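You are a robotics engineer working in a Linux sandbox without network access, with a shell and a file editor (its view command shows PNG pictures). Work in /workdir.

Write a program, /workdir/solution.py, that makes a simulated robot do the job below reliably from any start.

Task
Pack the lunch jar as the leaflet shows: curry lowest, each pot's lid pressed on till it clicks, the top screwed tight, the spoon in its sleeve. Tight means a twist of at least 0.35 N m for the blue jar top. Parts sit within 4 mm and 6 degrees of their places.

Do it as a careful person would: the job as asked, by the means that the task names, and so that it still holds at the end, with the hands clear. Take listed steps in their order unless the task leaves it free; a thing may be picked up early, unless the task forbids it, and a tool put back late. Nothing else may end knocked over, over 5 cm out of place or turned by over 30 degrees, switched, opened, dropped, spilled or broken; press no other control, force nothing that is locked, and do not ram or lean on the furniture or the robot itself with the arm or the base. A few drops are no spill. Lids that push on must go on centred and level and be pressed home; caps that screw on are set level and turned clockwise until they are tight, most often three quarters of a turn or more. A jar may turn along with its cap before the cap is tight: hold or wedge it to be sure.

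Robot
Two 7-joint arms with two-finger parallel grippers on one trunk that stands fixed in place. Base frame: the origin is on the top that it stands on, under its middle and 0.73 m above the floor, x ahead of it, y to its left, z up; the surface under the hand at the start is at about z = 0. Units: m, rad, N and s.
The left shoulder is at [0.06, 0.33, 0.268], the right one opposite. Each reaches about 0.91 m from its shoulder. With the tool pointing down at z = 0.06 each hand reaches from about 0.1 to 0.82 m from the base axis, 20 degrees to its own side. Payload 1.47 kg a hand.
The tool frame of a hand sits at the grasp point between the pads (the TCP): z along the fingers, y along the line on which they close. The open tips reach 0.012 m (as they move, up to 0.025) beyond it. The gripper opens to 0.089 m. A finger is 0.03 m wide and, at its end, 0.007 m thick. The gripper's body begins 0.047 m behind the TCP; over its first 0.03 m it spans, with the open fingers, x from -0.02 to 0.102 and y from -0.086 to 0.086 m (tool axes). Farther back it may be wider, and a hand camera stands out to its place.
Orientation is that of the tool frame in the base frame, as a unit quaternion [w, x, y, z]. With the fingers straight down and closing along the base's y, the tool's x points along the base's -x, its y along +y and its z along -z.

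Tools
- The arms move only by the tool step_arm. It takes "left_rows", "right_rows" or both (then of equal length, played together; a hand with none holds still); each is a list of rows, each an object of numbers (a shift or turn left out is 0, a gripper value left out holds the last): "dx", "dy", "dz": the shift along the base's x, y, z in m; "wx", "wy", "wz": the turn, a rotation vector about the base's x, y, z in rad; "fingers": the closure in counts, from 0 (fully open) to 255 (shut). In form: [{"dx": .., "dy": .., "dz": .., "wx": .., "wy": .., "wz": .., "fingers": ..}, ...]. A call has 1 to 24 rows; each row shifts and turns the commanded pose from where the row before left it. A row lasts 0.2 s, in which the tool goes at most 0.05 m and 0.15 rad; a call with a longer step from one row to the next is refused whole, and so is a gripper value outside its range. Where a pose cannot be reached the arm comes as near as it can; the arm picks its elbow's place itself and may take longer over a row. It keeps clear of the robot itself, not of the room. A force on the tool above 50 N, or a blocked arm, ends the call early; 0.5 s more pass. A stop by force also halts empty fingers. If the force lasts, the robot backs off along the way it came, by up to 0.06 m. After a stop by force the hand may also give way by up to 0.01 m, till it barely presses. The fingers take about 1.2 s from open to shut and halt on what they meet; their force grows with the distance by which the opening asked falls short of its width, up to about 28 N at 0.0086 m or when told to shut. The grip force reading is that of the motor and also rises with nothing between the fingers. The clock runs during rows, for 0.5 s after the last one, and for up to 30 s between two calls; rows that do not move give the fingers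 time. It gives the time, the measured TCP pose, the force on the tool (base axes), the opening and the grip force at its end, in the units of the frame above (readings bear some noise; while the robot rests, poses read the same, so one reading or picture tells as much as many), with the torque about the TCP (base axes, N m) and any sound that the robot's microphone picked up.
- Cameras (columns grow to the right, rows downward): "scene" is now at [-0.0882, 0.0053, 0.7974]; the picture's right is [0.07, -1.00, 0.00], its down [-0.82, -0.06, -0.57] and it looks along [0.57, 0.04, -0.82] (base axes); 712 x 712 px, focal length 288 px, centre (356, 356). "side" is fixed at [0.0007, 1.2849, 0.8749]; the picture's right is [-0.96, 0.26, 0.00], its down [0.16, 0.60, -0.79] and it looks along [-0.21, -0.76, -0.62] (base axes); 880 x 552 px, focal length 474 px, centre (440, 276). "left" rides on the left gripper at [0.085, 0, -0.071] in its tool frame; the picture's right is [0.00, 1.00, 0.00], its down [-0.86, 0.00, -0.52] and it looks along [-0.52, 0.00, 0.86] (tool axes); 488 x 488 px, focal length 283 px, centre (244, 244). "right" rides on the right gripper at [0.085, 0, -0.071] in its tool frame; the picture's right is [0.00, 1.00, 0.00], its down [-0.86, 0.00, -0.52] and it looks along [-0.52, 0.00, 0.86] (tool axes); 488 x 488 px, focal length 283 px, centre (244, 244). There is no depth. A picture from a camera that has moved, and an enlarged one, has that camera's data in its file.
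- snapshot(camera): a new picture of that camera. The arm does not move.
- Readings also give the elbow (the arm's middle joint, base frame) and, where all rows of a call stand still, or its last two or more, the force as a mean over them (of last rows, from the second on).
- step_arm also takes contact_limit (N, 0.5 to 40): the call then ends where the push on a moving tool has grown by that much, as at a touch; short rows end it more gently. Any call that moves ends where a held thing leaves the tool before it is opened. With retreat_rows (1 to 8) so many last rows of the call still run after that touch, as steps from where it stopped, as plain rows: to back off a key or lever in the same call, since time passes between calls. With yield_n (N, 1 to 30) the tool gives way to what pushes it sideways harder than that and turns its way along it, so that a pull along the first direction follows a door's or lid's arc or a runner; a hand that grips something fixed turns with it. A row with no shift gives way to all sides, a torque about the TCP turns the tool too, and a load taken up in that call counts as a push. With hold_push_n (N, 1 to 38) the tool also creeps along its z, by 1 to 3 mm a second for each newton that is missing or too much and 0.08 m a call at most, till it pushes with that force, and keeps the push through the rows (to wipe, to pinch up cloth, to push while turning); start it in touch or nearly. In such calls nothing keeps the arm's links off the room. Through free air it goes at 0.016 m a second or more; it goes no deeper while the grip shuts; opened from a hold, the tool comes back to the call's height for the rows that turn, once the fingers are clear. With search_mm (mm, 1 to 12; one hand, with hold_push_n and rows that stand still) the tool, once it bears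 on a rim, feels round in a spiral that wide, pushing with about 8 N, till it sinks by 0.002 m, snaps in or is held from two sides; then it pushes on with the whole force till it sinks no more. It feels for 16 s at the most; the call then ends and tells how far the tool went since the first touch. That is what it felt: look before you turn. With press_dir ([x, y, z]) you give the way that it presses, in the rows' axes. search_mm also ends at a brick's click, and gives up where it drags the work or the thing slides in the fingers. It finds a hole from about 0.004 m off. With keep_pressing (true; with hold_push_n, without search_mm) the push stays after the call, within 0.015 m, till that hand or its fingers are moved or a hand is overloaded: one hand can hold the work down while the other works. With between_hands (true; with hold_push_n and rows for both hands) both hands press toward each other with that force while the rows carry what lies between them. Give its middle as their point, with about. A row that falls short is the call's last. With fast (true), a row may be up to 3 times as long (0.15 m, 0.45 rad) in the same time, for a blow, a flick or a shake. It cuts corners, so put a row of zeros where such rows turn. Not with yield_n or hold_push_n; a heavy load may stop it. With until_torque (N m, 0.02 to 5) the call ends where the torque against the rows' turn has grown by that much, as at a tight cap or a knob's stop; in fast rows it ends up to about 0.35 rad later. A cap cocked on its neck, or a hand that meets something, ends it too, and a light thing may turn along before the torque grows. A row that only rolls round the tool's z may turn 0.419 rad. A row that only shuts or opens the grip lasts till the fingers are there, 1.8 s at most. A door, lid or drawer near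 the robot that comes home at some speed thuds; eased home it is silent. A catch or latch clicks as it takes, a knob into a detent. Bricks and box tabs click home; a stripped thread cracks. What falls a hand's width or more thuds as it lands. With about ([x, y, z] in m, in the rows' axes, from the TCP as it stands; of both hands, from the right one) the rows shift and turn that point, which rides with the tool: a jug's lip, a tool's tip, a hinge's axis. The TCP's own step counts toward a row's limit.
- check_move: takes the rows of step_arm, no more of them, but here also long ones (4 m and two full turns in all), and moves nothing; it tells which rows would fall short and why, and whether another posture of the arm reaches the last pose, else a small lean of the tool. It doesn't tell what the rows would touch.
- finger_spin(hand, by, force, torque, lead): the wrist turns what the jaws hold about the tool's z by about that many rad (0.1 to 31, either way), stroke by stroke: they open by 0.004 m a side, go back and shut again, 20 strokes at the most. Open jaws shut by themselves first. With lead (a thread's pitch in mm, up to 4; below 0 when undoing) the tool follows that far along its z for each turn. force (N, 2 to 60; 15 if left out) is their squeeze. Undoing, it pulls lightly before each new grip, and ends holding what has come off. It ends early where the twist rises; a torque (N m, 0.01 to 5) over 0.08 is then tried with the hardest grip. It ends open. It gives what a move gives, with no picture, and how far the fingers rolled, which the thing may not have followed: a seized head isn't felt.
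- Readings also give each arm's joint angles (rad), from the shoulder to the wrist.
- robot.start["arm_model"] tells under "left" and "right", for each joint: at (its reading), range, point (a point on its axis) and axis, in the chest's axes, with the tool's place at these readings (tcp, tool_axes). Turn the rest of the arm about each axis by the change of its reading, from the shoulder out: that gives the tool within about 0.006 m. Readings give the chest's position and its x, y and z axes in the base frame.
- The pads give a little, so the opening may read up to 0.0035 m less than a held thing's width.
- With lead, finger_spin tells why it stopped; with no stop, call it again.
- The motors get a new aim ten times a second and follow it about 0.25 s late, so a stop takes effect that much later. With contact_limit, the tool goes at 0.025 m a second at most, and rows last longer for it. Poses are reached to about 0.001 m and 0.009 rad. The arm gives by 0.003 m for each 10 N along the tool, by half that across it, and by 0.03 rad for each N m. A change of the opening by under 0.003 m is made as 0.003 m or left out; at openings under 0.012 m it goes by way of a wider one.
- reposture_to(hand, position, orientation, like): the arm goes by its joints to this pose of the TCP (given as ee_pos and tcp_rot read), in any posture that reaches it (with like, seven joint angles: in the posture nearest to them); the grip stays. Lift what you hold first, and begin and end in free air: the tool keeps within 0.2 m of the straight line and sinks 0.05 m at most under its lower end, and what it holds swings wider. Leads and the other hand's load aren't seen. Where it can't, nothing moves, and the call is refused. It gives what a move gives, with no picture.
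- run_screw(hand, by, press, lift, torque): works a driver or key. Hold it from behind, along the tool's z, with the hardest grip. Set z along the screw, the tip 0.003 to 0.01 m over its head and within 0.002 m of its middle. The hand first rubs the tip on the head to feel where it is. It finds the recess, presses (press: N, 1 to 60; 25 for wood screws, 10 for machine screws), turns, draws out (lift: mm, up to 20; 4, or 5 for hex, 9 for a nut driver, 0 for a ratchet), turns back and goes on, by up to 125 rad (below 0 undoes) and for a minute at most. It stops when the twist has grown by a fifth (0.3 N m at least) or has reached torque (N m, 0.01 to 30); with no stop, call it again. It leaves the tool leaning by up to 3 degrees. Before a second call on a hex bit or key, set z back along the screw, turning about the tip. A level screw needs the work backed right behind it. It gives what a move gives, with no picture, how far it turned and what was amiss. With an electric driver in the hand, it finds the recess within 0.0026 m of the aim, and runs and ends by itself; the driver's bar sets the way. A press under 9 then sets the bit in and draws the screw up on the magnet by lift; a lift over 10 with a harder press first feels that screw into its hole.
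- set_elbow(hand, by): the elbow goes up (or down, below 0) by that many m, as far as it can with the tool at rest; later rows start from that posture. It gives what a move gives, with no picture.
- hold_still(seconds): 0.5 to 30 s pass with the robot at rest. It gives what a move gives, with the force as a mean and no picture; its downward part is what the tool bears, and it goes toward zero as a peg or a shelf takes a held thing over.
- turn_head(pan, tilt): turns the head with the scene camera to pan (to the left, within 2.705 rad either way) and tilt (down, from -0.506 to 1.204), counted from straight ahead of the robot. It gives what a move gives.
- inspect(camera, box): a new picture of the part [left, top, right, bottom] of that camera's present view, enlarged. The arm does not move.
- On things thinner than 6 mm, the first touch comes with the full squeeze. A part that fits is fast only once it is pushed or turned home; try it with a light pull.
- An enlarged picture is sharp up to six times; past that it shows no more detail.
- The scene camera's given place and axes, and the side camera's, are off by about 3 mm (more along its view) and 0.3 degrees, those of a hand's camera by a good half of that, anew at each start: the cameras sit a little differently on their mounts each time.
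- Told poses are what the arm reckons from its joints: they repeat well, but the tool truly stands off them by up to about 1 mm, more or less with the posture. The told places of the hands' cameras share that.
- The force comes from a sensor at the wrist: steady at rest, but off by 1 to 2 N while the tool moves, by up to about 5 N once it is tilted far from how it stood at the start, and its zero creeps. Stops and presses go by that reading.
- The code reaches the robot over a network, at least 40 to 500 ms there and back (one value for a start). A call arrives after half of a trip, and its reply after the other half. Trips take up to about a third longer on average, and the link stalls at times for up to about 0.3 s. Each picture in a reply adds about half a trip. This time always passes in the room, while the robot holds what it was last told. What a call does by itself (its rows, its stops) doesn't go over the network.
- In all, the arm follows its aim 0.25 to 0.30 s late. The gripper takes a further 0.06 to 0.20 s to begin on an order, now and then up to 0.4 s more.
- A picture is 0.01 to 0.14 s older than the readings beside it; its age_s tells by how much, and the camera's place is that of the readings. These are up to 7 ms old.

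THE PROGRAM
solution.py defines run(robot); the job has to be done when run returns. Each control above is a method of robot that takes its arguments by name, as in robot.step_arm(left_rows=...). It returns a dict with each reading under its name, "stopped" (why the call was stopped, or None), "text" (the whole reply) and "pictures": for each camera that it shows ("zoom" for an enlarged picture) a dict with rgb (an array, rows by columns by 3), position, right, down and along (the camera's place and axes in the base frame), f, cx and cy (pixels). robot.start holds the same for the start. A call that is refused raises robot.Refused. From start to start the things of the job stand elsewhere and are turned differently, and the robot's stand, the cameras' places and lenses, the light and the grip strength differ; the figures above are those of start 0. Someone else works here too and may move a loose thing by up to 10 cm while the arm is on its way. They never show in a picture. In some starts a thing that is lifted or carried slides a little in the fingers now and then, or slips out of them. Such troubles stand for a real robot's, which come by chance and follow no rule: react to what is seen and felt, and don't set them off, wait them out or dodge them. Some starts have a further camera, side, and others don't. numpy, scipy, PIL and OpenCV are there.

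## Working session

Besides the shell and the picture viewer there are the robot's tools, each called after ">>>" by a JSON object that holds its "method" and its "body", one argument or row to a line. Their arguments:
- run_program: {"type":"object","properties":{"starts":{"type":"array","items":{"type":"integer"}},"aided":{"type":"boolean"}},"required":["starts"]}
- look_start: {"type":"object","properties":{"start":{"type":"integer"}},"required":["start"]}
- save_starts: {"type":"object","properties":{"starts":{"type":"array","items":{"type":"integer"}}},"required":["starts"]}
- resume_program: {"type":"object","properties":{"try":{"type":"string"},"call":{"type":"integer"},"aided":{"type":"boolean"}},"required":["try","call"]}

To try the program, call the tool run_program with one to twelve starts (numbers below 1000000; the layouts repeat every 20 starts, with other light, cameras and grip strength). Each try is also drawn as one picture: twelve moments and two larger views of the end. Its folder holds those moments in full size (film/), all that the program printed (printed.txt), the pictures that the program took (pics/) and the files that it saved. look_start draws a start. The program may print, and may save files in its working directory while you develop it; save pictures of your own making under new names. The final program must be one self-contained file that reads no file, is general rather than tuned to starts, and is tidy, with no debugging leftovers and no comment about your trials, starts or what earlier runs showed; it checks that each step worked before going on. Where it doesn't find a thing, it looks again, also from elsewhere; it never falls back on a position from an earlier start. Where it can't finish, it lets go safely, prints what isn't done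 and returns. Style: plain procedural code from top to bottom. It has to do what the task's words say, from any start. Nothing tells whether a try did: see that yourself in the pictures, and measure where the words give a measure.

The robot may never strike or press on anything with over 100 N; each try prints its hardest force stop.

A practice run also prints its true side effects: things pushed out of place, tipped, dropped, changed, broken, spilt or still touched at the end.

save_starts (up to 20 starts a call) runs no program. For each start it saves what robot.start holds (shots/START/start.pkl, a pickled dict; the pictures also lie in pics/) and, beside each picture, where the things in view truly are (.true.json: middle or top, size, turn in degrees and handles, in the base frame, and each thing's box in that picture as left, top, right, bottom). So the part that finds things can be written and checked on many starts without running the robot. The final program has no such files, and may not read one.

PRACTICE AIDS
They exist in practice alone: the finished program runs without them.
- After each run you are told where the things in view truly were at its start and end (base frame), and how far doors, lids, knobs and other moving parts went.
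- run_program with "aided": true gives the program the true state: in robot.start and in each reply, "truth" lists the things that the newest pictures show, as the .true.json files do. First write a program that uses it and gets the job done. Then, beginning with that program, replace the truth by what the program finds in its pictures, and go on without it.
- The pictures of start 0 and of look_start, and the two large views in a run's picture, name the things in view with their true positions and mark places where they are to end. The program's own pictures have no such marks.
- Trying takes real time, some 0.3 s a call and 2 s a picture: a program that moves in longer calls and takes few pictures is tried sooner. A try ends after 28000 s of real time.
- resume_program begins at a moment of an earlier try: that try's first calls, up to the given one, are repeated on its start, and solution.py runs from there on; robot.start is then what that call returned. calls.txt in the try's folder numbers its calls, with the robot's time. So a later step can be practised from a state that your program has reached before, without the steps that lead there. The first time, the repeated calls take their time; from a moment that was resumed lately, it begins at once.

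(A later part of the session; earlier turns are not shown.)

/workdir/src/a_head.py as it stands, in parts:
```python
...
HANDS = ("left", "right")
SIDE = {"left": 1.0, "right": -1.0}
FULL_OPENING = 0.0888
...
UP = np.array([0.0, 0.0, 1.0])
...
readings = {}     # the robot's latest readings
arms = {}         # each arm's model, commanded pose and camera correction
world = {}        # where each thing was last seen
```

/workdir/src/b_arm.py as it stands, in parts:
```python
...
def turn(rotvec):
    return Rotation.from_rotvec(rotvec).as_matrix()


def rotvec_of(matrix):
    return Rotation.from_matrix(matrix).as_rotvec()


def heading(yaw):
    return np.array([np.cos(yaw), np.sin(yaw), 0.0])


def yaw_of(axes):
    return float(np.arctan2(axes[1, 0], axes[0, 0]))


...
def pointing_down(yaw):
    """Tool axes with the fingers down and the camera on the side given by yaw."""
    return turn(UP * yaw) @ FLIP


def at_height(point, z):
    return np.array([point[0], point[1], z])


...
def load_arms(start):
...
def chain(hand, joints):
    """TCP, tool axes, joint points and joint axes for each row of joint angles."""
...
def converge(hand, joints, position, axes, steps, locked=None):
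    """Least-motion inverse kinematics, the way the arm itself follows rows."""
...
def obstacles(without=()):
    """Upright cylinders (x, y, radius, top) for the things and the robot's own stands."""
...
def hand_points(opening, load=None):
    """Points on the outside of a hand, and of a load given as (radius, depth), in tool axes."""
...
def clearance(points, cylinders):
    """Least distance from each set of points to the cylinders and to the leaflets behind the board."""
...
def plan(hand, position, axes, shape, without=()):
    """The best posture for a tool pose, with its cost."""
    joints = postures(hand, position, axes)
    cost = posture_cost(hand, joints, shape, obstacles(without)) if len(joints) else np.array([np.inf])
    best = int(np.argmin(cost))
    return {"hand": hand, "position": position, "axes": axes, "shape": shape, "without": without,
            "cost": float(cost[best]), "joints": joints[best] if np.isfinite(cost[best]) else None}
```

```bash
cd /workdir; cat > src/c_move.py <<'E'


# ---------------------------------------------------------------- moving

def call(robot, control, **arguments):
    """Use one of the robot's controls and keep the readings that it gives."""
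    try:
        reply = getattr(robot, control)(**arguments)
    except robot.Refused as refusal:
        raise RuntimeError(f"{control} was refused: {refusal}")
    readings.update(reply)
    return reply


def tool_pose(hand):
    w, x, y, z = readings[hand + "_tcp_rot"]
    return np.array(readings[hand + "_ee_pos"]), Rotation.from_quat([x, y, z, w]).as_matrix()


def opening_of(hand):
    return readings[hand + "_gripper_width"]


def step(robot, hand, rows, **options):
    return call(robot, "step_arm", **{hand + "_rows": rows}, **options)


def set_fingers(robot, hand, opening):
    """Open the fingers to a width; 0 shuts them with the full squeeze."""
    step(robot, hand, [{"fingers": round(255 * (1 - opening / FULL_OPENING))}])


def rows_for(shift, spin, pace):
    count = max(1, int(np.ceil(max(np.linalg.norm(shift) / pace, np.linalg.norm(spin) / 0.1))))
    keys = ("dx", "dy", "dz", "wx", "wy", "wz")
    return [dict(zip(keys, (np.concatenate([shift, spin]) / count).tolist()))] * count


def move_by(robot, hand, shift, spin=(0.0, 0.0, 0.0), touch=None):
    """Move in a straight line; with touch (N), stop at a contact.  True if it got there."""
    rows = rows_for(shift, spin, 0.02)
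    for first in range(0, len(rows), 24):
        options = {"contact_limit": touch} if touch else {}
        if step(robot, hand, rows[first:first + 24], **options)["stopped"]:
            return False
    return True


def move_to(robot, hand, position, axes=None, touch=None):
    here, now = tool_pose(hand)
    spin = np.zeros(3) if axes is None else rotvec_of(axes @ now.T)
    return move_by(robot, hand, position - here, spin, touch)


def swing_to(robot, hand, position, axes, joints):
    """Go by the joints to a pose in a chosen posture."""
    x, y, z, w = Rotation.from_matrix(axes).as_quat()
    reply = call(robot, "reposture_to", hand=hand, position=position.tolist(),
                 orientation=[w, x, y, z], like=joints.tolist())
    if reply["stopped"]:
        raise RuntimeError(f"the {hand} arm was stopped: {reply['stopped']}")


def raised(hand, joints, position, axes, z):
    """The posture that the arm takes when its tool moves straight up or down to a height."""
    joints = joints[None]
    for level in np.linspace(position[2], z, 9)[1:]:
        joints, _ = converge(hand, joints, at_height(position, level), axes, 3)
    return joints[0]


def travel(robot, goal, least):
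    """Bring a hand over a planned pose, at the lowest height from least up that clears everything."""
    hand = goal["hand"]
    here, now = tool_pose(hand)
    cylinders = obstacles(goal["without"][:1])
    for z in np.arange(least, 0.42, 0.02):
        first = raised(hand, np.array(readings[hand + "_joint angles"]), here, now, max(z, here[2]))
        last = raised(hand, goal["joints"], goal["position"], goal["axes"], z)
        tcp, tool, _, _ = chain(hand, np.linspace(first, last, 30))
        if clearance(tcp[:, None] + goal["shape"] @ tool.transpose(0, 2, 1), cylinders).min() > 0.018:
            break
    else:
        raise RuntimeError(f"the {hand} hand has no clear way")
    if z > here[2] + 0.003 and not move_by(robot, hand, UP * (z - here[2])):
        raise RuntimeError(f"the {hand} hand was stopped on its way up: {readings['stopped']}")
    swing_to(robot, hand, at_height(goal["position"], z), goal["axes"], last)


def park(robot, hand):
    """Hold a hand high on its own side, out of the other's way and of the head camera's view."""
    place = at_height(arms[hand]["point"][0] + [0.30, 0.0, 0.0], 0.52)
    if np.linalg.norm(tool_pose(hand)[0] - place) > 0.01:
        goal = plan(hand, place, pointing_down(-SIDE[hand] * np.pi / 2), hand_points(FULL_OPENING))
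        if tool_pose(hand)[0][2] < 0.25:
            move_by(robot, hand, UP * (0.25 - tool_pose(hand)[0][2]))
        swing_to(robot, hand, place, goal["axes"], goal["joints"])
E
cat src/a_head.py src/b_arm.py src/c_move.py > solution.py; cat >> solution.py <<'E'
def outline(name,t): return [(t['p'],t['r'])]
import pickle
def run(robot):
    readings.update(robot.start); load_arms(robot.start); D=[]
    def keep(tag,r,hand=None):
        D.append(dict(tag=tag,pic=list(r['pictures'].values())[0],truth=r['truth'],hand=hand,pose=tool_pose(hand) if hand else None,opening=opening_of(hand) if hand else None))
    for h in HANDS: park(robot,h); print(h,readings['time_s'],readings[h+'_joint angles'])
    call(robot,'turn_head',pan=0.0,tilt=1.1)
    r=call(robot,'snapshot',camera='scene'); keep('scene',r); p=r['pictures']['scene']
    X=np.array([[x,y,0.02] for x in (0.1,0.58) for y in (-0.5,0.52)])-p['position']
    u=p['cx']+p['f']*(X@p['right'])/(X@p['along']); v=p['cy']+p['f']*(X@p['down'])/(X@p['along'])
    keep('survey',call(robot,'inspect',camera='scene',box=[int(u.min()),int(v.min()),int(u.max()),int(v.max())]))
    T={t['name']:t for t in r['truth']}
    world['board']={'back':T['beech board']['centre'][0]+0.15}
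    for n,t in T.items():
        if 'pot' in n or n in('lunch jar','blue jar top','lunch spoon'):
            world[n]={'p':np.array([*t['centre'][:2],t['foot_top_z'][1]]),'r':t['size'][0]/2 if 'spoon' not in n else 0.02}
    J=T['lunch jar']; ya=np.radians(J['yaw']); jc=np.array(J['centre'])-0.007*heading(ya)
    todo={h:[] for h in HANDS}
    for n,t in T.items():
        if n not in world or n=='lunch jar': continue
        c=[]
        for h in HANDS:
            for y in ((np.radians(t['yaw']),np.radians(t['yaw'])+np.pi) if 'lid' in n else (np.radians(t['yaw']),) if 'spoon' in n else np.arange(0.3,6.2,1.0)):
                for lean in (0,0.14):
                    near=arms['left' if t['centre'][1]>0 else 'right']['point'][0]; o=at_height(t['centre']-near,0); o/=np.linalg.norm(o)
                    R=turn(np.cross(UP,o)*lean)@pointing_down(y)
                    g=plan(h,world[n]['p']+UP*0.02,R,hand_points(0.034),('',n)); g['cost']+=30*lean; c.append(g)
        g=min(c,key=lambda g:g['cost'])
        if np.isfinite(g['cost']): todo[g['hand']].append((n,g))
        else: print('no plan',n)
    for h in HANDS:
        set_fingers(robot,h,0.034)
        g=plan(h,at_height(jc,0.22),pointing_down(-SIDE[h]*0.8),hand_points(0.034))
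        q=g['joints'].copy()
        for q7 in (-2.1,0,2.1):
            q[6]=q7; tcp,tool,_,_=chain(h,q[None]); swing_to(robot,h,g['position'],pointing_down(yaw_of(tool[0])),q)
            print('jar',readings['time_s'],(tool_pose(h)[0]-g['position']).round(4),(np.array(readings[h+'_joint angles'])-q).round(2))
            keep('lunch jar',call(robot,'snapshot',camera=h),h)
        for n,g in todo[h]:
            try:
                travel(robot,g,0.22)
                print(n,h,round(g['cost'],1),readings['time_s'],readings[h+'_elbow'],robot.check_move(**{h+'_rows':[dict(dz=g['position'][2]-tool_pose(h)[0][2])]})['text'])
                move_to(robot,h,at_height(g['position'],g['position'][2]+(0.09 if 'spoon' not in n else 0.03)))
                keep(n,call(robot,'snapshot',camera=h),h)
            except RuntimeError as e: print(n,e)
        park(robot,h)
    pickle.dump(D,open('data.pkl','wb'))
E
```

```text
(no output)
```

>>> {"method": "run_program", "body": {
  "starts": [9,10],
  "aided": true
}}

```text
start 9: the program crashed; ended at 8 s after 5 calls; force stops 0; side effects: none; picture: runs/013_start9/film.png
truly, at the start (base frame, m): lunch jar middle [0.265, 0.093, 0.064], turned -90.0 degrees; yellow curry pot middle [0.235, 0.225, 0.032], turned -90.0 degrees; green rice pot middle [0.4, 0.202, 0.03], turned -145.0 degrees; red relish pot middle [0.235, -0.045, 0.025], turned -90.0 degrees; lunch spoon middle [0.365, -0.164, 0.076], turned -90.0 degrees; yellow pot lid middle [0.201, 0.408, 0.019], turned -54.0 degrees; green pot lid middle [0.341, 0.417, 0.019], turned -61.0 degrees; red pot lid middle [0.272, -0.182, 0.019], turned -69.0 degrees; blue jar top middle [0.365, -0.045, 0.039], turned -90.0 degrees; hand mill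 leaflet middle [0.577, -0.12, 0.133], turned -90.0 degrees; beech board middle [0.3, 0.1, 0.021], turned -90.0 degrees; teal t-shirt middle [0.121, 0.84, 0.022], its own corners (two of the hem, then the upper outer ends) [[0.071, 0.817, 0.003], [0.125, 0.846, 0.002], [0.154, 0.778, 0.001], [0.078, 0.955, 0.002]], the middle of its top edge [0.167, 0.875, 0.002], 22% lying open
truly, at the end (base frame, m): lunch jar middle [0.265, 0.093, 0.064], turned -90.0 degrees; yellow curry pot middle [0.235, 0.225, 0.032], turned -90.0 degrees; green rice pot middle [0.4, 0.202, 0.03], turned -145.0 degrees; red relish pot middle [0.235, -0.045, 0.025], turned -90.0 degrees; lunch spoon middle [0.365, -0.164, 0.076], turned -90.0 degrees; yellow pot lid middle [0.201, 0.408, 0.019], turned -54.0 degrees; green pot lid middle [0.341, 0.417, 0.019], turned -61.0 degrees; red pot lid middle [0.272, -0.182, 0.019], turned -69.0 degrees; blue jar top middle [0.365, -0.045, 0.039], turned -90.0 degrees
left 4.8 [-0.007, -0.379, 0.002, 1.541, 0.003, 1.977, -1.576]
right 6.7 [0.012, -0.38, -0.01, 1.545, 0.0, 1.976, -1.569]
Traceback (most recent call last):
  File "solution.py", line 309, in run
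    world['board']={'back':T['beech board']['centre'][0]+0.15}
                           ~^^^^^^^^^^^^^^^
KeyError: 'beech board'

start 10: the program crashed; ended at 6 s after 5 calls; force stops 0; side effects: none; picture: runs/013_start10/film.png
truly, at the start (base frame, m): lunch jar middle [0.342, -0.048, 0.064], turned -87.0 degrees; yellow curry pot middle [0.283, 0.092, 0.032], turned -89.0 degrees; green rice pot middle [0.413, 0.094, 0.03], turned -89.0 degrees; red relish pot middle [0.287, -0.178, 0.025], turned -89.0 degrees; lunch spoon middle [0.418, -0.296, 0.076], turned -89.0 degrees; yellow pot lid middle [0.282, 0.217, 0.019], turned -89.0 degrees; green pot lid middle [0.432, 0.249, 0.019], turned 108.0 degrees; red pot lid middle [0.216, -0.301, 0.017], turned -121.0 degrees; blue jar top middle [0.417, -0.176, 0.039], turned -89.0 degrees; lunch jar leaflet middle [0.611, 0.186, 0.133], turned -92.0 degrees; beech board middle [0.35, -0.032, 0.021], turned -89.0 degrees; hand mill leaflet middle [0.627, -0.27, 0.133], turned -90.0 degrees
truly, at the end (base frame, m): lunch jar middle [0.342, -0.048, 0.064], turned -87.0 degrees; yellow curry pot middle [0.283, 0.092, 0.032], turned -89.0 degrees; green rice pot middle [0.413, 0.094, 0.03], turned -89.0 degrees; red relish pot middle [0.287, -0.178, 0.025], turned -89.0 degrees; lunch spoon middle [0.418, -0.296, 0.076], turned -89.0 degrees; yellow pot lid middle [0.282, 0.217, 0.019], turned -89.0 degrees; green pot lid middle [0.432, 0.249, 0.019], turned 108.0 degrees; red pot lid middle [0.216, -0.301, 0.017], turned -121.0 degrees; blue jar top middle [0.417, -0.176, 0.039], turned -89.0 degrees
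left 1.9 [0.017, -0.38, -0.012, 1.541, -0.002, 1.979, -1.567]
right 4.0 [0.016, -0.377, -0.01, 1.538, -0.003, 1.981, -1.566]
Traceback (most recent call last):
  File "solution.py", line 309, in run
    world['board']={'back':T['beech board']['centre'][0]+0.15}
                           ~^^^^^^^^^^^^^^^
KeyError: 'beech board'
```

```bash
cd /workdir; cat runs/01[23]*/printed.txt | cut -c1-250
```

```text
left 1.9 [0.017, -0.38, -0.012, 1.541, -0.002, 1.979, -1.567]
right 4.0 [0.016, -0.377, -0.01, 1.538, -0.003, 1.981, -1.566]
Traceback (most recent call last):
  File "solution.py", line 309, in run
    world['board']={'back':T['beech board']['centre'][0]+0.15}
                           ~^^^^^^^^^^^^^^^
KeyError: 'beech board'
left 4.8 [-0.007, -0.379, 0.002, 1.541, 0.003, 1.977, -1.576]
right 6.7 [0.012, -0.38, -0.01, 1.545, 0.0, 1.976, -1.569]
Traceback (most recent call last):
  File "solution.py", line 309, in run
    world['board']={'back':T['beech board']['centre'][0]+0.15}
                           ~^^^^^^^^^^^^^^^
KeyError: 'beech board'
```

```bash
cd /workdir && ls && wc -l src/* && cat src/a_head.py src/b_arm.py src/c_move.py
```

```text
dev.py
lib0.py
mont.py
pics
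runs
shots
show.py
solution.py
src
start0
t_plan.py
t_plan2.py
   41 src/a_head.py
  157 src/b_arm.py
   97 src/c_move.py
  295 total
"""Pack the lunch jar as its leaflet shows.

Each lid is taken by its bar, set into its pot and pressed till it clicks; the
pot is then carried into the jar by that bar (curry, rice, relish).  The top is
screwed on against the wrist's torque reading and the spoon goes in the sleeve.
Things are found with the head camera and measured with the hand cameras.
"""
import cv2
import numpy as np
from scipy.spatial.transform import Rotation

# Sizes of the parts, in metres.
BOARD_TOP, BOARD_SIZE = 0.012, (0.26, 0.66)
LID_R, RECESS_R, BAR_WIDTH = 0.045, 0.0383, 0.014
LID_HEIGHT, FLANGE, RECESS_DEPTH = 0.014, 0.004, 0.011
POT_R, POT_INNER_R = 0.045, 0.0425
POT_HEIGHT = {"yellow": 0.040, "green": 0.036, "red": 0.026}
JAR_R, NECK_R, MOUTH_R = 0.052, 0.0488, 0.047
JAR_HEIGHT, JAR_SHOULDER, JAR_FLOOR = 0.104, 0.091, 0.008
TOP_R, TOP_SHOULDER, TOP_DISC, TOP_HEIGHT = 0.053, 0.033, 0.036, 0.053
KNOB_R, TOP_SEAT = 0.024, 0.0925
SLEEVE_HEIGHT, SLEEVE_FOOT, SLEEVE_FLOOR = 0.064, 0.005, 0.012
SLEEVE_R, SLEEVE_WIDTH = 0.0645, 0.022
SLOT_R, SLOT_WIDTH, SLOT_DEPTH = 0.058, 0.016, 0.006
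SPOON_LENGTH, HANDLE_WIDTH, HANDLE_THICKNESS = 0.128, 0.014, 0.003
BOWL_WIDTH, BOWL_LENGTH, BOWL_RIM = 0.034, 0.046, 0.0025
STAND_HEIGHT = 0.030

# The robot.
HANDS = ("left", "right")
SIDE = {"left": 1.0, "right": -1.0}
FULL_OPENING = 0.0888
TIP_REACH = 0.024
CAMERA_IN_TOOL = np.array([0.085, 0.0, -0.071])
ELBOW_ROOM = {"left": 0.34, "right": 0.14}   # the right arm has a wall beside it
UP = np.array([0.0, 0.0, 1.0])
FLIP = np.diag([1.0, -1.0, -1.0])

readings = {}     # the robot's latest readings
arms = {}         # each arm's model, commanded pose and camera correction
world = {}        # where each thing was last seen


# ---------------------------------------------------------------- geometry

def turn(rotvec):
    return Rotation.from_rotvec(rotvec).as_matrix()


def rotvec_of(matrix):
    return Rotation.from_matrix(matrix).as_rotvec()


def heading(yaw):
    return np.array([np.cos(yaw), np.sin(yaw), 0.0])


def yaw_of(axes):
    return float(np.arctan2(axes[1, 0], axes[0, 0]))


def tilt_of(axes):
    """Angle between a frame's z and the vertical, up or down."""
    return float(np.arccos(min(1.0, abs(axes[2, 2]))))


def wrap(angle):
    return (angle + np.pi) % (2 * np.pi) - np.pi


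def pointing_down(yaw):
    """Tool axes with the fingers down and the camera on the side given by yaw."""
    return turn(UP * yaw) @ FLIP


def at_height(point, z):
    return np.array([point[0], point[1], z])


def apart(a, b):
    return float(np.hypot(a[0] - b[0], a[1] - b[1]))


# ---------------------------------------------------------------- arm model and planning

def load_arms(start):
    chest = np.array(start["chest position"])
    for hand in HANDS:
        model = start["arm_model"][hand]
        axes = np.array(model["axis"])
        arms[hand] = {"at": np.array(model["at"]), "range": np.array(model["range"]),
                      "point": np.array(model["point"]) + chest, "tcp": np.array(model["tcp"]) + chest,
                      "axis": axes / np.linalg.norm(axes, axis=1, keepdims=True),
                      "tool": np.array(model["tool_axes"]).T, "lens shift": None}


def chain(hand, joints):
    """TCP, tool axes, joint points and joint axes for each row of joint angles."""
    arm = arms[hand]
    rot, shift = np.tile(np.eye(3), (len(joints), 1, 1)), np.zeros((len(joints), 3))
    points, axes = [], []
    for point, axis, angle in zip(arm["point"], arm["axis"], (joints - arm["at"]).T):
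        points.append(rot @ point + shift)
        axes.append(rot @ axis)
        skew = np.cross(np.eye(3), axis)
        rot = rot @ (np.eye(3) + np.sin(angle)[:, None, None] * skew
                     + (1 - np.cos(angle))[:, None, None] * (skew @ skew))
        shift = points[-1] - rot @ point
    return rot @ arm["tcp"] + shift, rot @ arm["tool"], np.stack(points, 1), np.stack(axes, 1)


def converge(hand, joints, position, axes, steps, locked=None):
    """Least-motion inverse kinematics, the way the arm itself follows rows."""
    for _ in range(steps):
        tcp, tool, points, joint_axes = chain(hand, joints)
        jacobian = np.concatenate([np.cross(joint_axes, tcp[:, None] - points), 0.3 * joint_axes], 2)
        if locked is not None:
            jacobian[:, locked] = 0
        error = np.hstack([position - tcp, 0.15 * np.cross(tool, axes, axis=-2).sum(-1)])
        gram = jacobian.transpose(0, 2, 1) @ jacobian + 1e-5 * np.eye(6)
        change = (jacobian @ np.linalg.solve(gram, error[..., None]))[..., 0]
        joints = joints + change / np.maximum(1, np.abs(change).max(1, keepdims=True) / 0.4)
    return joints, np.linalg.norm(error, axis=1) < 0.001


def postures(hand, position, axes):
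    """Joint angles that give a pose, over the swing of the elbow."""
    arm = arms[hand]
    reach = position - arm["point"][0]
    joints = np.tile([0.0, -0.4, 0.0, 2.3, 0.0, 1.3, 0.0], (15, 1))
    joints[:, 2] = np.linspace(-1.4, 1.4, 15)
    for joint in (0, 6):
        tcp, tool, _, joint_axes = chain(hand, joints)
        now, wanted = (tcp - arm["point"][0], reach) if joint == 0 else (tool[:, :, 0], axes[:, 0])
        yaw = np.arctan2(wanted[1], wanted[0]) - np.arctan2(now[:, 1], now[:, 0])
        joints[:, joint] += wrap(yaw) * np.sign(joint_axes[:, joint, 2])
    joints, reached = converge(hand, joints, position, axes, 25, locked=2)
    return wrap(joints[reached] - arm["range"].mean(1)) + arm["range"].mean(1)


def obstacles(without=()):
    """Upright cylinders (x, y, radius, top) for the things and the robot's own stands."""
    found = [(0.0, 0.0, 0.06, 0.8), (0.05, 0.0, 0.045, 0.12)]
    found += [(*arms[hand]["point"][0][:2], 0.07, 0.34) for hand in HANDS]
    for name, thing in world.items():
        if name != "board" and name not in without:
            found += [(*point[:2], radius, point[2]) for point, radius in outline(name, thing)]
    return np.array(found)


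def hand_points(opening, load=None):
    """Points on the outside of a hand, and of a load given as (radius, depth), in tool axes."""
    half = opening / 2
    corners = [(0.015, half + 0.008, TIP_REACH), (0.015, half + 0.016, -0.005),
               (0.018, half + 0.042, -0.035), (0.04, 0.06, -0.05), (0.045, 0.045, -0.16),
               (0.06, 0.025, -0.09), (0.045, 0.045, -0.26)]
    points = [(sx * x, sy * y, z) for x, y, z in corners for sx in (-1, 1) for sy in (-1, 1)]
    points += [(x, y, z) for x in (0.07, 0.102) for y in (-0.02, 0.02) for z in (-0.055, -0.095)]
    if load:
        points += [load[0] * heading(a) + load[1] * UP for a in np.linspace(0, 2 * np.pi, 12, endpoint=False)]
    return np.array(points)


def clearance(points, cylinders):
    """Least distance from each set of points to the cylinders and to the leaflets behind the board."""
    radial = np.linalg.norm(points[..., None, :2] - cylinders[:, :2], axis=-1) - cylinders[:, 2]
    above = points[..., None, 2] - cylinders[:, 3]
    gap = np.where((radial > 0) & (above > 0), np.hypot(radial, above), np.maximum(radial, above)).min(-1)
    foot = world["board"]["back"] if "board" in world else np.inf
    slope = 0.87 * (foot - points[..., 0]) + 0.5 * points[..., 2]
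    return np.minimum(gap, np.maximum(slope, points[..., 2] - 0.28)).min(-1)


def posture_cost(hand, joints, shape, cylinders, gap=0.004):
    """How awkward each posture is; infinite where it is out of range or nearer than gap to something."""
    arm = arms[hand]
    tcp, tool, points, _ = chain(hand, joints)
    margin = np.minimum(joints - arm["range"][:, 0], arm["range"][:, 1] - joints)
    links = np.concatenate([points[:, 2:5], points[:, 3:4] + (points[:, 4:5] - points[:, 3:4])
                            * np.array([0.25, 0.5, 0.75])[:, None]], 1)
    outboard = (SIDE[hand] * (links[..., 1] - arm["point"][0][1])).max(1) - ELBOW_ROOM[hand]
    to_head = np.linalg.norm(links[..., :2] - [-0.02, 0.0], axis=-1).min(1)
    room = clearance(tcp[:, None] + shape @ tool.transpose(0, 2, 1), cylinders)
    cost = (0.5 * joints[:, 2] ** 2 + 0.02 * joints[:, 6] ** 2 + 2 * np.maximum(0, 1 - margin / 0.3).sum(1)
            + 3 * np.maximum(0, 1 + outboard / 0.07) + 3 * np.maximum(0, 1 - (to_head - 0.1) / 0.08)
            + 4 * np.maximum(0, 1 - room / 0.03) + 3 * np.maximum(0, 1 - joints[:, 3] / 1.0))
    allowed = ((margin.min(1) > 0.04) & (outboard < 0) & (to_head > 0.1) & (links[..., 2].min(1) > 0.13)
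               & (joints[:, 3] > 0.55) & (room > gap))
    return np.where(allowed, cost, np.inf)


def plan(hand, position, axes, shape, without=()):
    """The best posture for a tool pose, with its cost."""
    joints = postures(hand, position, axes)
    cost = posture_cost(hand, joints, shape, obstacles(without)) if len(joints) else np.array([np.inf])
    best = int(np.argmin(cost))
    return {"hand": hand, "position": position, "axes": axes, "shape": shape, "without": without,
            "cost": float(cost[best]), "joints": joints[best] if np.isfinite(cost[best]) else None}


# ---------------------------------------------------------------- moving

def call(robot, control, **arguments):
    """Use one of the robot's controls and keep the readings that it gives."""
    try:
        reply = getattr(robot, control)(**arguments)
    except robot.Refused as refusal:
        raise RuntimeError(f"{control} was refused: {refusal}")
    readings.update(reply)
    return reply


def tool_pose(hand):
    w, x, y, z = readings[hand + "_tcp_rot"]
    return np.array(readings[hand + "_ee_pos"]), Rotation.from_quat([x, y, z, w]).as_matrix()


def opening_of(hand):
    return readings[hand + "_gripper_width"]


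def step(robot, hand, rows, **options):
    return call(robot, "step_arm", **{hand + "_rows": rows}, **options)


def set_fingers(robot, hand, opening):
    """Open the fingers to a width; 0 shuts them with the full squeeze."""
    step(robot, hand, [{"fingers": round(255 * (1 - opening / FULL_OPENING))}])


def rows_for(shift, spin, pace):
    count = max(1, int(np.ceil(max(np.linalg.norm(shift) / pace, np.linalg.norm(spin) / 0.1))))
    keys = ("dx", "dy", "dz", "wx", "wy", "wz")
    return [dict(zip(keys, (np.concatenate([shift, spin]) / count).tolist()))] * count


def move_by(robot, hand, shift, spin=(0.0, 0.0, 0.0), touch=None):
    """Move in a straight line; with touch (N), stop at a contact.  True if it got there."""
    rows = rows_for(shift, spin, 0.02)
    for first in range(0, len(rows), 24):
        options = {"contact_limit": touch} if touch else {}
        if step(robot, hand, rows[first:first + 24], **options)["stopped"]:
            return False
    return True


def move_to(robot, hand, position, axes=None, touch=None):
    here, now = tool_pose(hand)
    spin = np.zeros(3) if axes is None else rotvec_of(axes @ now.T)
    return move_by(robot, hand, position - here, spin, touch)


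def swing_to(robot, hand, position, axes, joints):
    """Go by the joints to a pose in a chosen posture."""
    x, y, z, w = Rotation.from_matrix(axes).as_quat()
    reply = call(robot, "reposture_to", hand=hand, position=position.tolist(),
                 orientation=[w, x, y, z], like=joints.tolist())
    if reply["stopped"]:
        raise RuntimeError(f"the {hand} arm was stopped: {reply['stopped']}")


def raised(hand, joints, position, axes, z):
    """The posture that the arm takes when its tool moves straight up or down to a height."""
    joints = joints[None]
    for level in np.linspace(position[2], z, 9)[1:]:
        joints, _ = converge(hand, joints, at_height(position, level), axes, 3)
    return joints[0]


def travel(robot, goal, least):
    """Bring a hand over a planned pose, at the lowest height from least up that clears everything."""
    hand = goal["hand"]
    here, now = tool_pose(hand)
    cylinders = obstacles(goal["without"][:1])
    for z in np.arange(least, 0.42, 0.02):
        first = raised(hand, np.array(readings[hand + "_joint angles"]), here, now, max(z, here[2]))
        last = raised(hand, goal["joints"], goal["position"], goal["axes"], z)
        tcp, tool, _, _ = chain(hand, np.linspace(first, last, 30))
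        if clearance(tcp[:, None] + goal["shape"] @ tool.transpose(0, 2, 1), cylinders).min() > 0.018:
            break
    else:
        raise RuntimeError(f"the {hand} hand has no clear way")
    if z > here[2] + 0.003 and not move_by(robot, hand, UP * (z - here[2])):
        raise RuntimeError(f"the {hand} hand was stopped on its way up: {readings['stopped']}")
    swing_to(robot, hand, at_height(goal["position"], z), goal["axes"], last)


def park(robot, hand):
    """Hold a hand high on its own side, out of the other's way and of the head camera's view."""
    place = at_height(arms[hand]["point"][0] + [0.30, 0.0, 0.0], 0.52)
    if np.linalg.norm(tool_pose(hand)[0] - place) > 0.01:
        goal = plan(hand, place, pointing_down(-SIDE[hand] * np.pi / 2), hand_points(FULL_OPENING))
        if tool_pose(hand)[0][2] < 0.25:
            move_by(robot, hand, UP * (0.25 - tool_pose(hand)[0][2]))
        swing_to(robot, hand, place, goal["axes"], goal["joints"])
```

```bash
cd /workdir && cat dev.py mont.py show.py && tail -80 solution.py && ls runs
```

```text
import numpy as np, json, pickle, glob, cv2
from PIL import Image
from scipy.spatial.transform import Rotation as Rot
np.set_printoptions(precision=4,suppress=True,linewidth=160)
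def load(fn):
    fn=fn[:-4] if fn.endswith('.png') else fn
    p=json.load(open(fn+'.json'))
    for k in ('position','right','down','along'): p[k]=np.array(p[k])
    p['rgb']=np.array(Image.open(fn+'.png').convert('RGB')); return p
def ray(p,u,v): return p['along']+p['right']*(u-p['cx'])/p['f']+p['down']*(v-p['cy'])/p['f']
def onz(p,u,v,z):
    d=ray(p,u,v); return p['position']+d*(z-p['position'][2])/d[2]
def proj(p,X):
    d=np.asarray(X)-p['position']; z=d@p['along']; return np.stack([p['cx']+p['f']*(d@p['right'])/z,p['cy']+p['f']*(d@p['down'])/z],-1)
def tri(obs):
    A=np.zeros((3,3)); b=np.zeros(3)
    for p,u,v in obs:
        d=ray(p,u,v); d/=np.linalg.norm(d); M=np.eye(3)-np.outer(d,d); A+=M; b+=M@p['position']
    return np.linalg.solve(A,b)
def ortho(p,z,x0,x1,y0,y1,res):
    xs=np.arange(x1,x0,-res); ys=np.arange(y1,y0,-res)
    X,Y=np.meshgrid(xs,ys,indexing='ij'); uv=proj(p,np.stack([X,Y,np.full_like(X,z)],-1))-0.5
    return cv2.remap(p['rgb'],uv[...,0].astype('f4'),uv[...,1].astype('f4'),cv2.INTER_LINEAR)
def start(s): return pickle.load(open(f'/workdir/shots/{s}/start.pkl','rb'))
def truth(s):
    T={}
    for f in glob.glob(f'/workdir/shots/{s}/pics/*.true.json'):
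        for t in json.load(open(f))['things']: T[t['name']]=t
    return T
def fk(m,q,base=np.array([0,0,0.268])):
    R=np.eye(3); t=np.zeros(3); pts=[]; axs=[]
    for i in range(7):
        P=np.array(m['point'][i]); a=np.array(m['axis'][i]); a=a/np.linalg.norm(a)
        pts.append(R@P+t+base); axs.append(R@a)
        Q=Rot.from_rotvec(a*(q[i]-m['at'][i])).as_matrix()
        t=R@(P-Q@P)+t; R=R@Q
    return R@np.array(m['tcp'])+t+base, R@np.array(m['tool_axes']).T, np.array(pts), np.array(axs)
import sys
from PIL import Image
out=sys.argv[1]; cols=int(sys.argv[2]); sz=int(sys.argv[3]); fs=sys.argv[4:]
rows=(len(fs)+cols-1)//cols
W=Image.new('RGB',(cols*sz,rows*sz))
for k,f in enumerate(fs):
    i=Image.open(f).convert('RGB'); s=sz/max(i.size); i=i.resize((int(i.size[0]*s),int(i.size[1]*s)),Image.LANCZOS)
    W.paste(i,((k%cols)*sz,(k//cols)*sz))
W.save(out)
import json,glob,pickle,numpy as np,sys
for s in map(int,sys.argv[1:]):
    T={}
    for f in glob.glob(f'shots/{s}/pics/*.true.json'):
        for t in json.load(open(f))['things']:
            if 'size' in t or t['name'] not in T: T[t['name']]=t
    st=pickle.load(open(f'shots/{s}/start.pkl','rb'))
    print('== start',s, st['left_ee_pos'], st['right_ee_pos'], st['head pan, tilt'], len(st['pictures']), round(st['pictures']['scene']['f']), round(st['pictures']['left']['f']),st['pictures']['scene']['position'])
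    o=[]
    for n,t in sorted(T.items()):
        if 'size' not in t: o.append(str(t)); continue
        if 'leaflet' in n: o.append('%s %s'%(n[:5],t['centre'][:2])); continue
        o.append('%s %s %d%s'%(n.replace(' pot','').replace('lunch ',''),t['centre'][:2],t['yaw'],' TILT %d'%t['tilt'] if t['tilt'] else ''))
    print('; '.join(o))
    joints = joints[None]
    for level in np.linspace(position[2], z, 9)[1:]:
        joints, _ = converge(hand, joints, at_height(position, level), axes, 3)
    return joints[0]


def travel(robot, goal, least):
    """Bring a hand over a planned pose, at the lowest height from least up that clears everything."""
    hand = goal["hand"]
    here, now = tool_pose(hand)
    cylinders = obstacles(goal["without"][:1])
    for z in np.arange(least, 0.42, 0.02):
        first = raised(hand, np.array(readings[hand + "_joint angles"]), here, now, max(z, here[2]))
        last = raised(hand, goal["joints"], goal["position"], goal["axes"], z)
        tcp, tool, _, _ = chain(hand, np.linspace(first, last, 30))
        if clearance(tcp[:, None] + goal["shape"] @ tool.transpose(0, 2, 1), cylinders).min() > 0.018:
            break
    else:
        raise RuntimeError(f"the {hand} hand has no clear way")
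    if z > here[2] + 0.003 and not move_by(robot, hand, UP * (z - here[2])):
        raise RuntimeError(f"the {hand} hand was stopped on its way up: {readings['stopped']}")
    swing_to(robot, hand, at_height(goal["position"], z), goal["axes"], last)


def park(robot, hand):
    """Hold a hand high on its own side, out of the other's way and of the head camera's view."""
    place = at_height(arms[hand]["point"][0] + [0.30, 0.0, 0.0], 0.52)
    if np.linalg.norm(tool_pose(hand)[0] - place) > 0.01:
        goal = plan(hand, place, pointing_down(-SIDE[hand] * np.pi / 2), hand_points(FULL_OPENING))
        if tool_pose(hand)[0][2] < 0.25:
            move_by(robot, hand, UP * (0.25 - tool_pose(hand)[0][2]))
        swing_to(robot, hand, place, goal["axes"], goal["joints"])
def outline(name,t): return [(t['p'],t['r'])]
import pickle
def run(robot):
    readings.update(robot.start); load_arms(robot.start); D=[]
    def keep(tag,r,hand=None):
        D.append(dict(tag=tag,pic=list(r['pictures'].values())[0],truth=r['truth'],hand=hand,pose=tool_pose(hand) if hand else None,opening=opening_of(hand) if hand else None))
    for h in HANDS: park(robot,h); print(h,readings['time_s'],readings[h+'_joint angles'])
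    call(robot,'turn_head',pan=0.0,tilt=1.1)
    r=call(robot,'snapshot',camera='scene'); keep('scene',r); p=r['pictures']['scene']
    X=np.array([[x,y,0.02] for x in (0.1,0.58) for y in (-0.5,0.52)])-p['position']
    u=p['cx']+p['f']*(X@p['right'])/(X@p['along']); v=p['cy']+p['f']*(X@p['down'])/(X@p['along'])
    keep('survey',call(robot,'inspect',camera='scene',box=[int(u.min()),int(v.min()),int(u.max()),int(v.max())]))
    T={t['name']:t for t in r['truth']}
    world['board']={'back':T['beech board']['centre'][0]+0.15}
    for n,t in T.items():
        if 'pot' in n or n in('lunch jar','blue jar top','lunch spoon'):
            world[n]={'p':np.array([*t['centre'][:2],t['foot_top_z'][1]]),'r':t['size'][0]/2 if 'spoon' not in n else 0.02}
    J=T['lunch jar']; ya=np.radians(J['yaw']); jc=np.array(J['centre'])-0.007*heading(ya)
    todo={h:[] for h in HANDS}
    for n,t in T.items():
        if n not in world or n=='lunch jar': continue
        c=[]
        for h in HANDS:
            for y in ((np.radians(t['yaw']),np.radians(t['yaw'])+np.pi) if 'lid' in n else (np.radians(t['yaw']),) if 'spoon' in n else np.arange(0.3,6.2,1.0)):
                for lean in (0,0.14):
                    near=arms['left' if t['centre'][1]>0 else 'right']['point'][0]; o=at_height(t['centre']-near,0); o/=np.linalg.norm(o)
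                    R=turn(np.cross(UP,o)*lean)@pointing_down(y)
                    g=plan(h,world[n]['p']+UP*0.02,R,hand_points(0.034),('',n)); g['cost']+=30*lean; c.append(g)
        g=min(c,key=lambda g:g['cost'])
        if np.isfinite(g['cost']): todo[g['hand']].append((n,g))
        else: print('no plan',n)
    for h in HANDS:
        set_fingers(robot,h,0.034)
        g=plan(h,at_height(jc,0.22),pointing_down(-SIDE[h]*0.8),hand_points(0.034))
        q=g['joints'].copy()
        for q7 in (-2.1,0,2.1):
            q[6]=q7; tcp,tool,_,_=chain(h,q[None]); swing_to(robot,h,g['position'],pointing_down(yaw_of(tool[0])),q)
            print('jar',readings['time_s'],(tool_pose(h)[0]-g['position']).round(4),(np.array(readings[h+'_joint angles'])-q).round(2))
            keep('lunch jar',call(robot,'snapshot',camera=h),h)
        for n,g in todo[h]:
            try:
                travel(robot,g,0.22)
                print(n,h,round(g['cost'],1),readings['time_s'],readings[h+'_elbow'],robot.check_move(**{h+'_rows':[dict(dz=g['position'][2]-tool_pose(h)[0][2])]})['text'])
                move_to(robot,h,at_height(g['position'],g['position'][2]+(0.09 if 'spoon' not in n else 0.03)))
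                keep(n,call(robot,'snapshot',camera=h),h)
            except RuntimeError as e: print(n,e)
        park(robot,h)
    pickle.dump(D,open('data.pkl','wb'))
002_start0
003_start0
004_start0
005_start5
006_start0
007_start0
008_start0
009_start0
010_start0
011_start0
013_start10
013_start9
```

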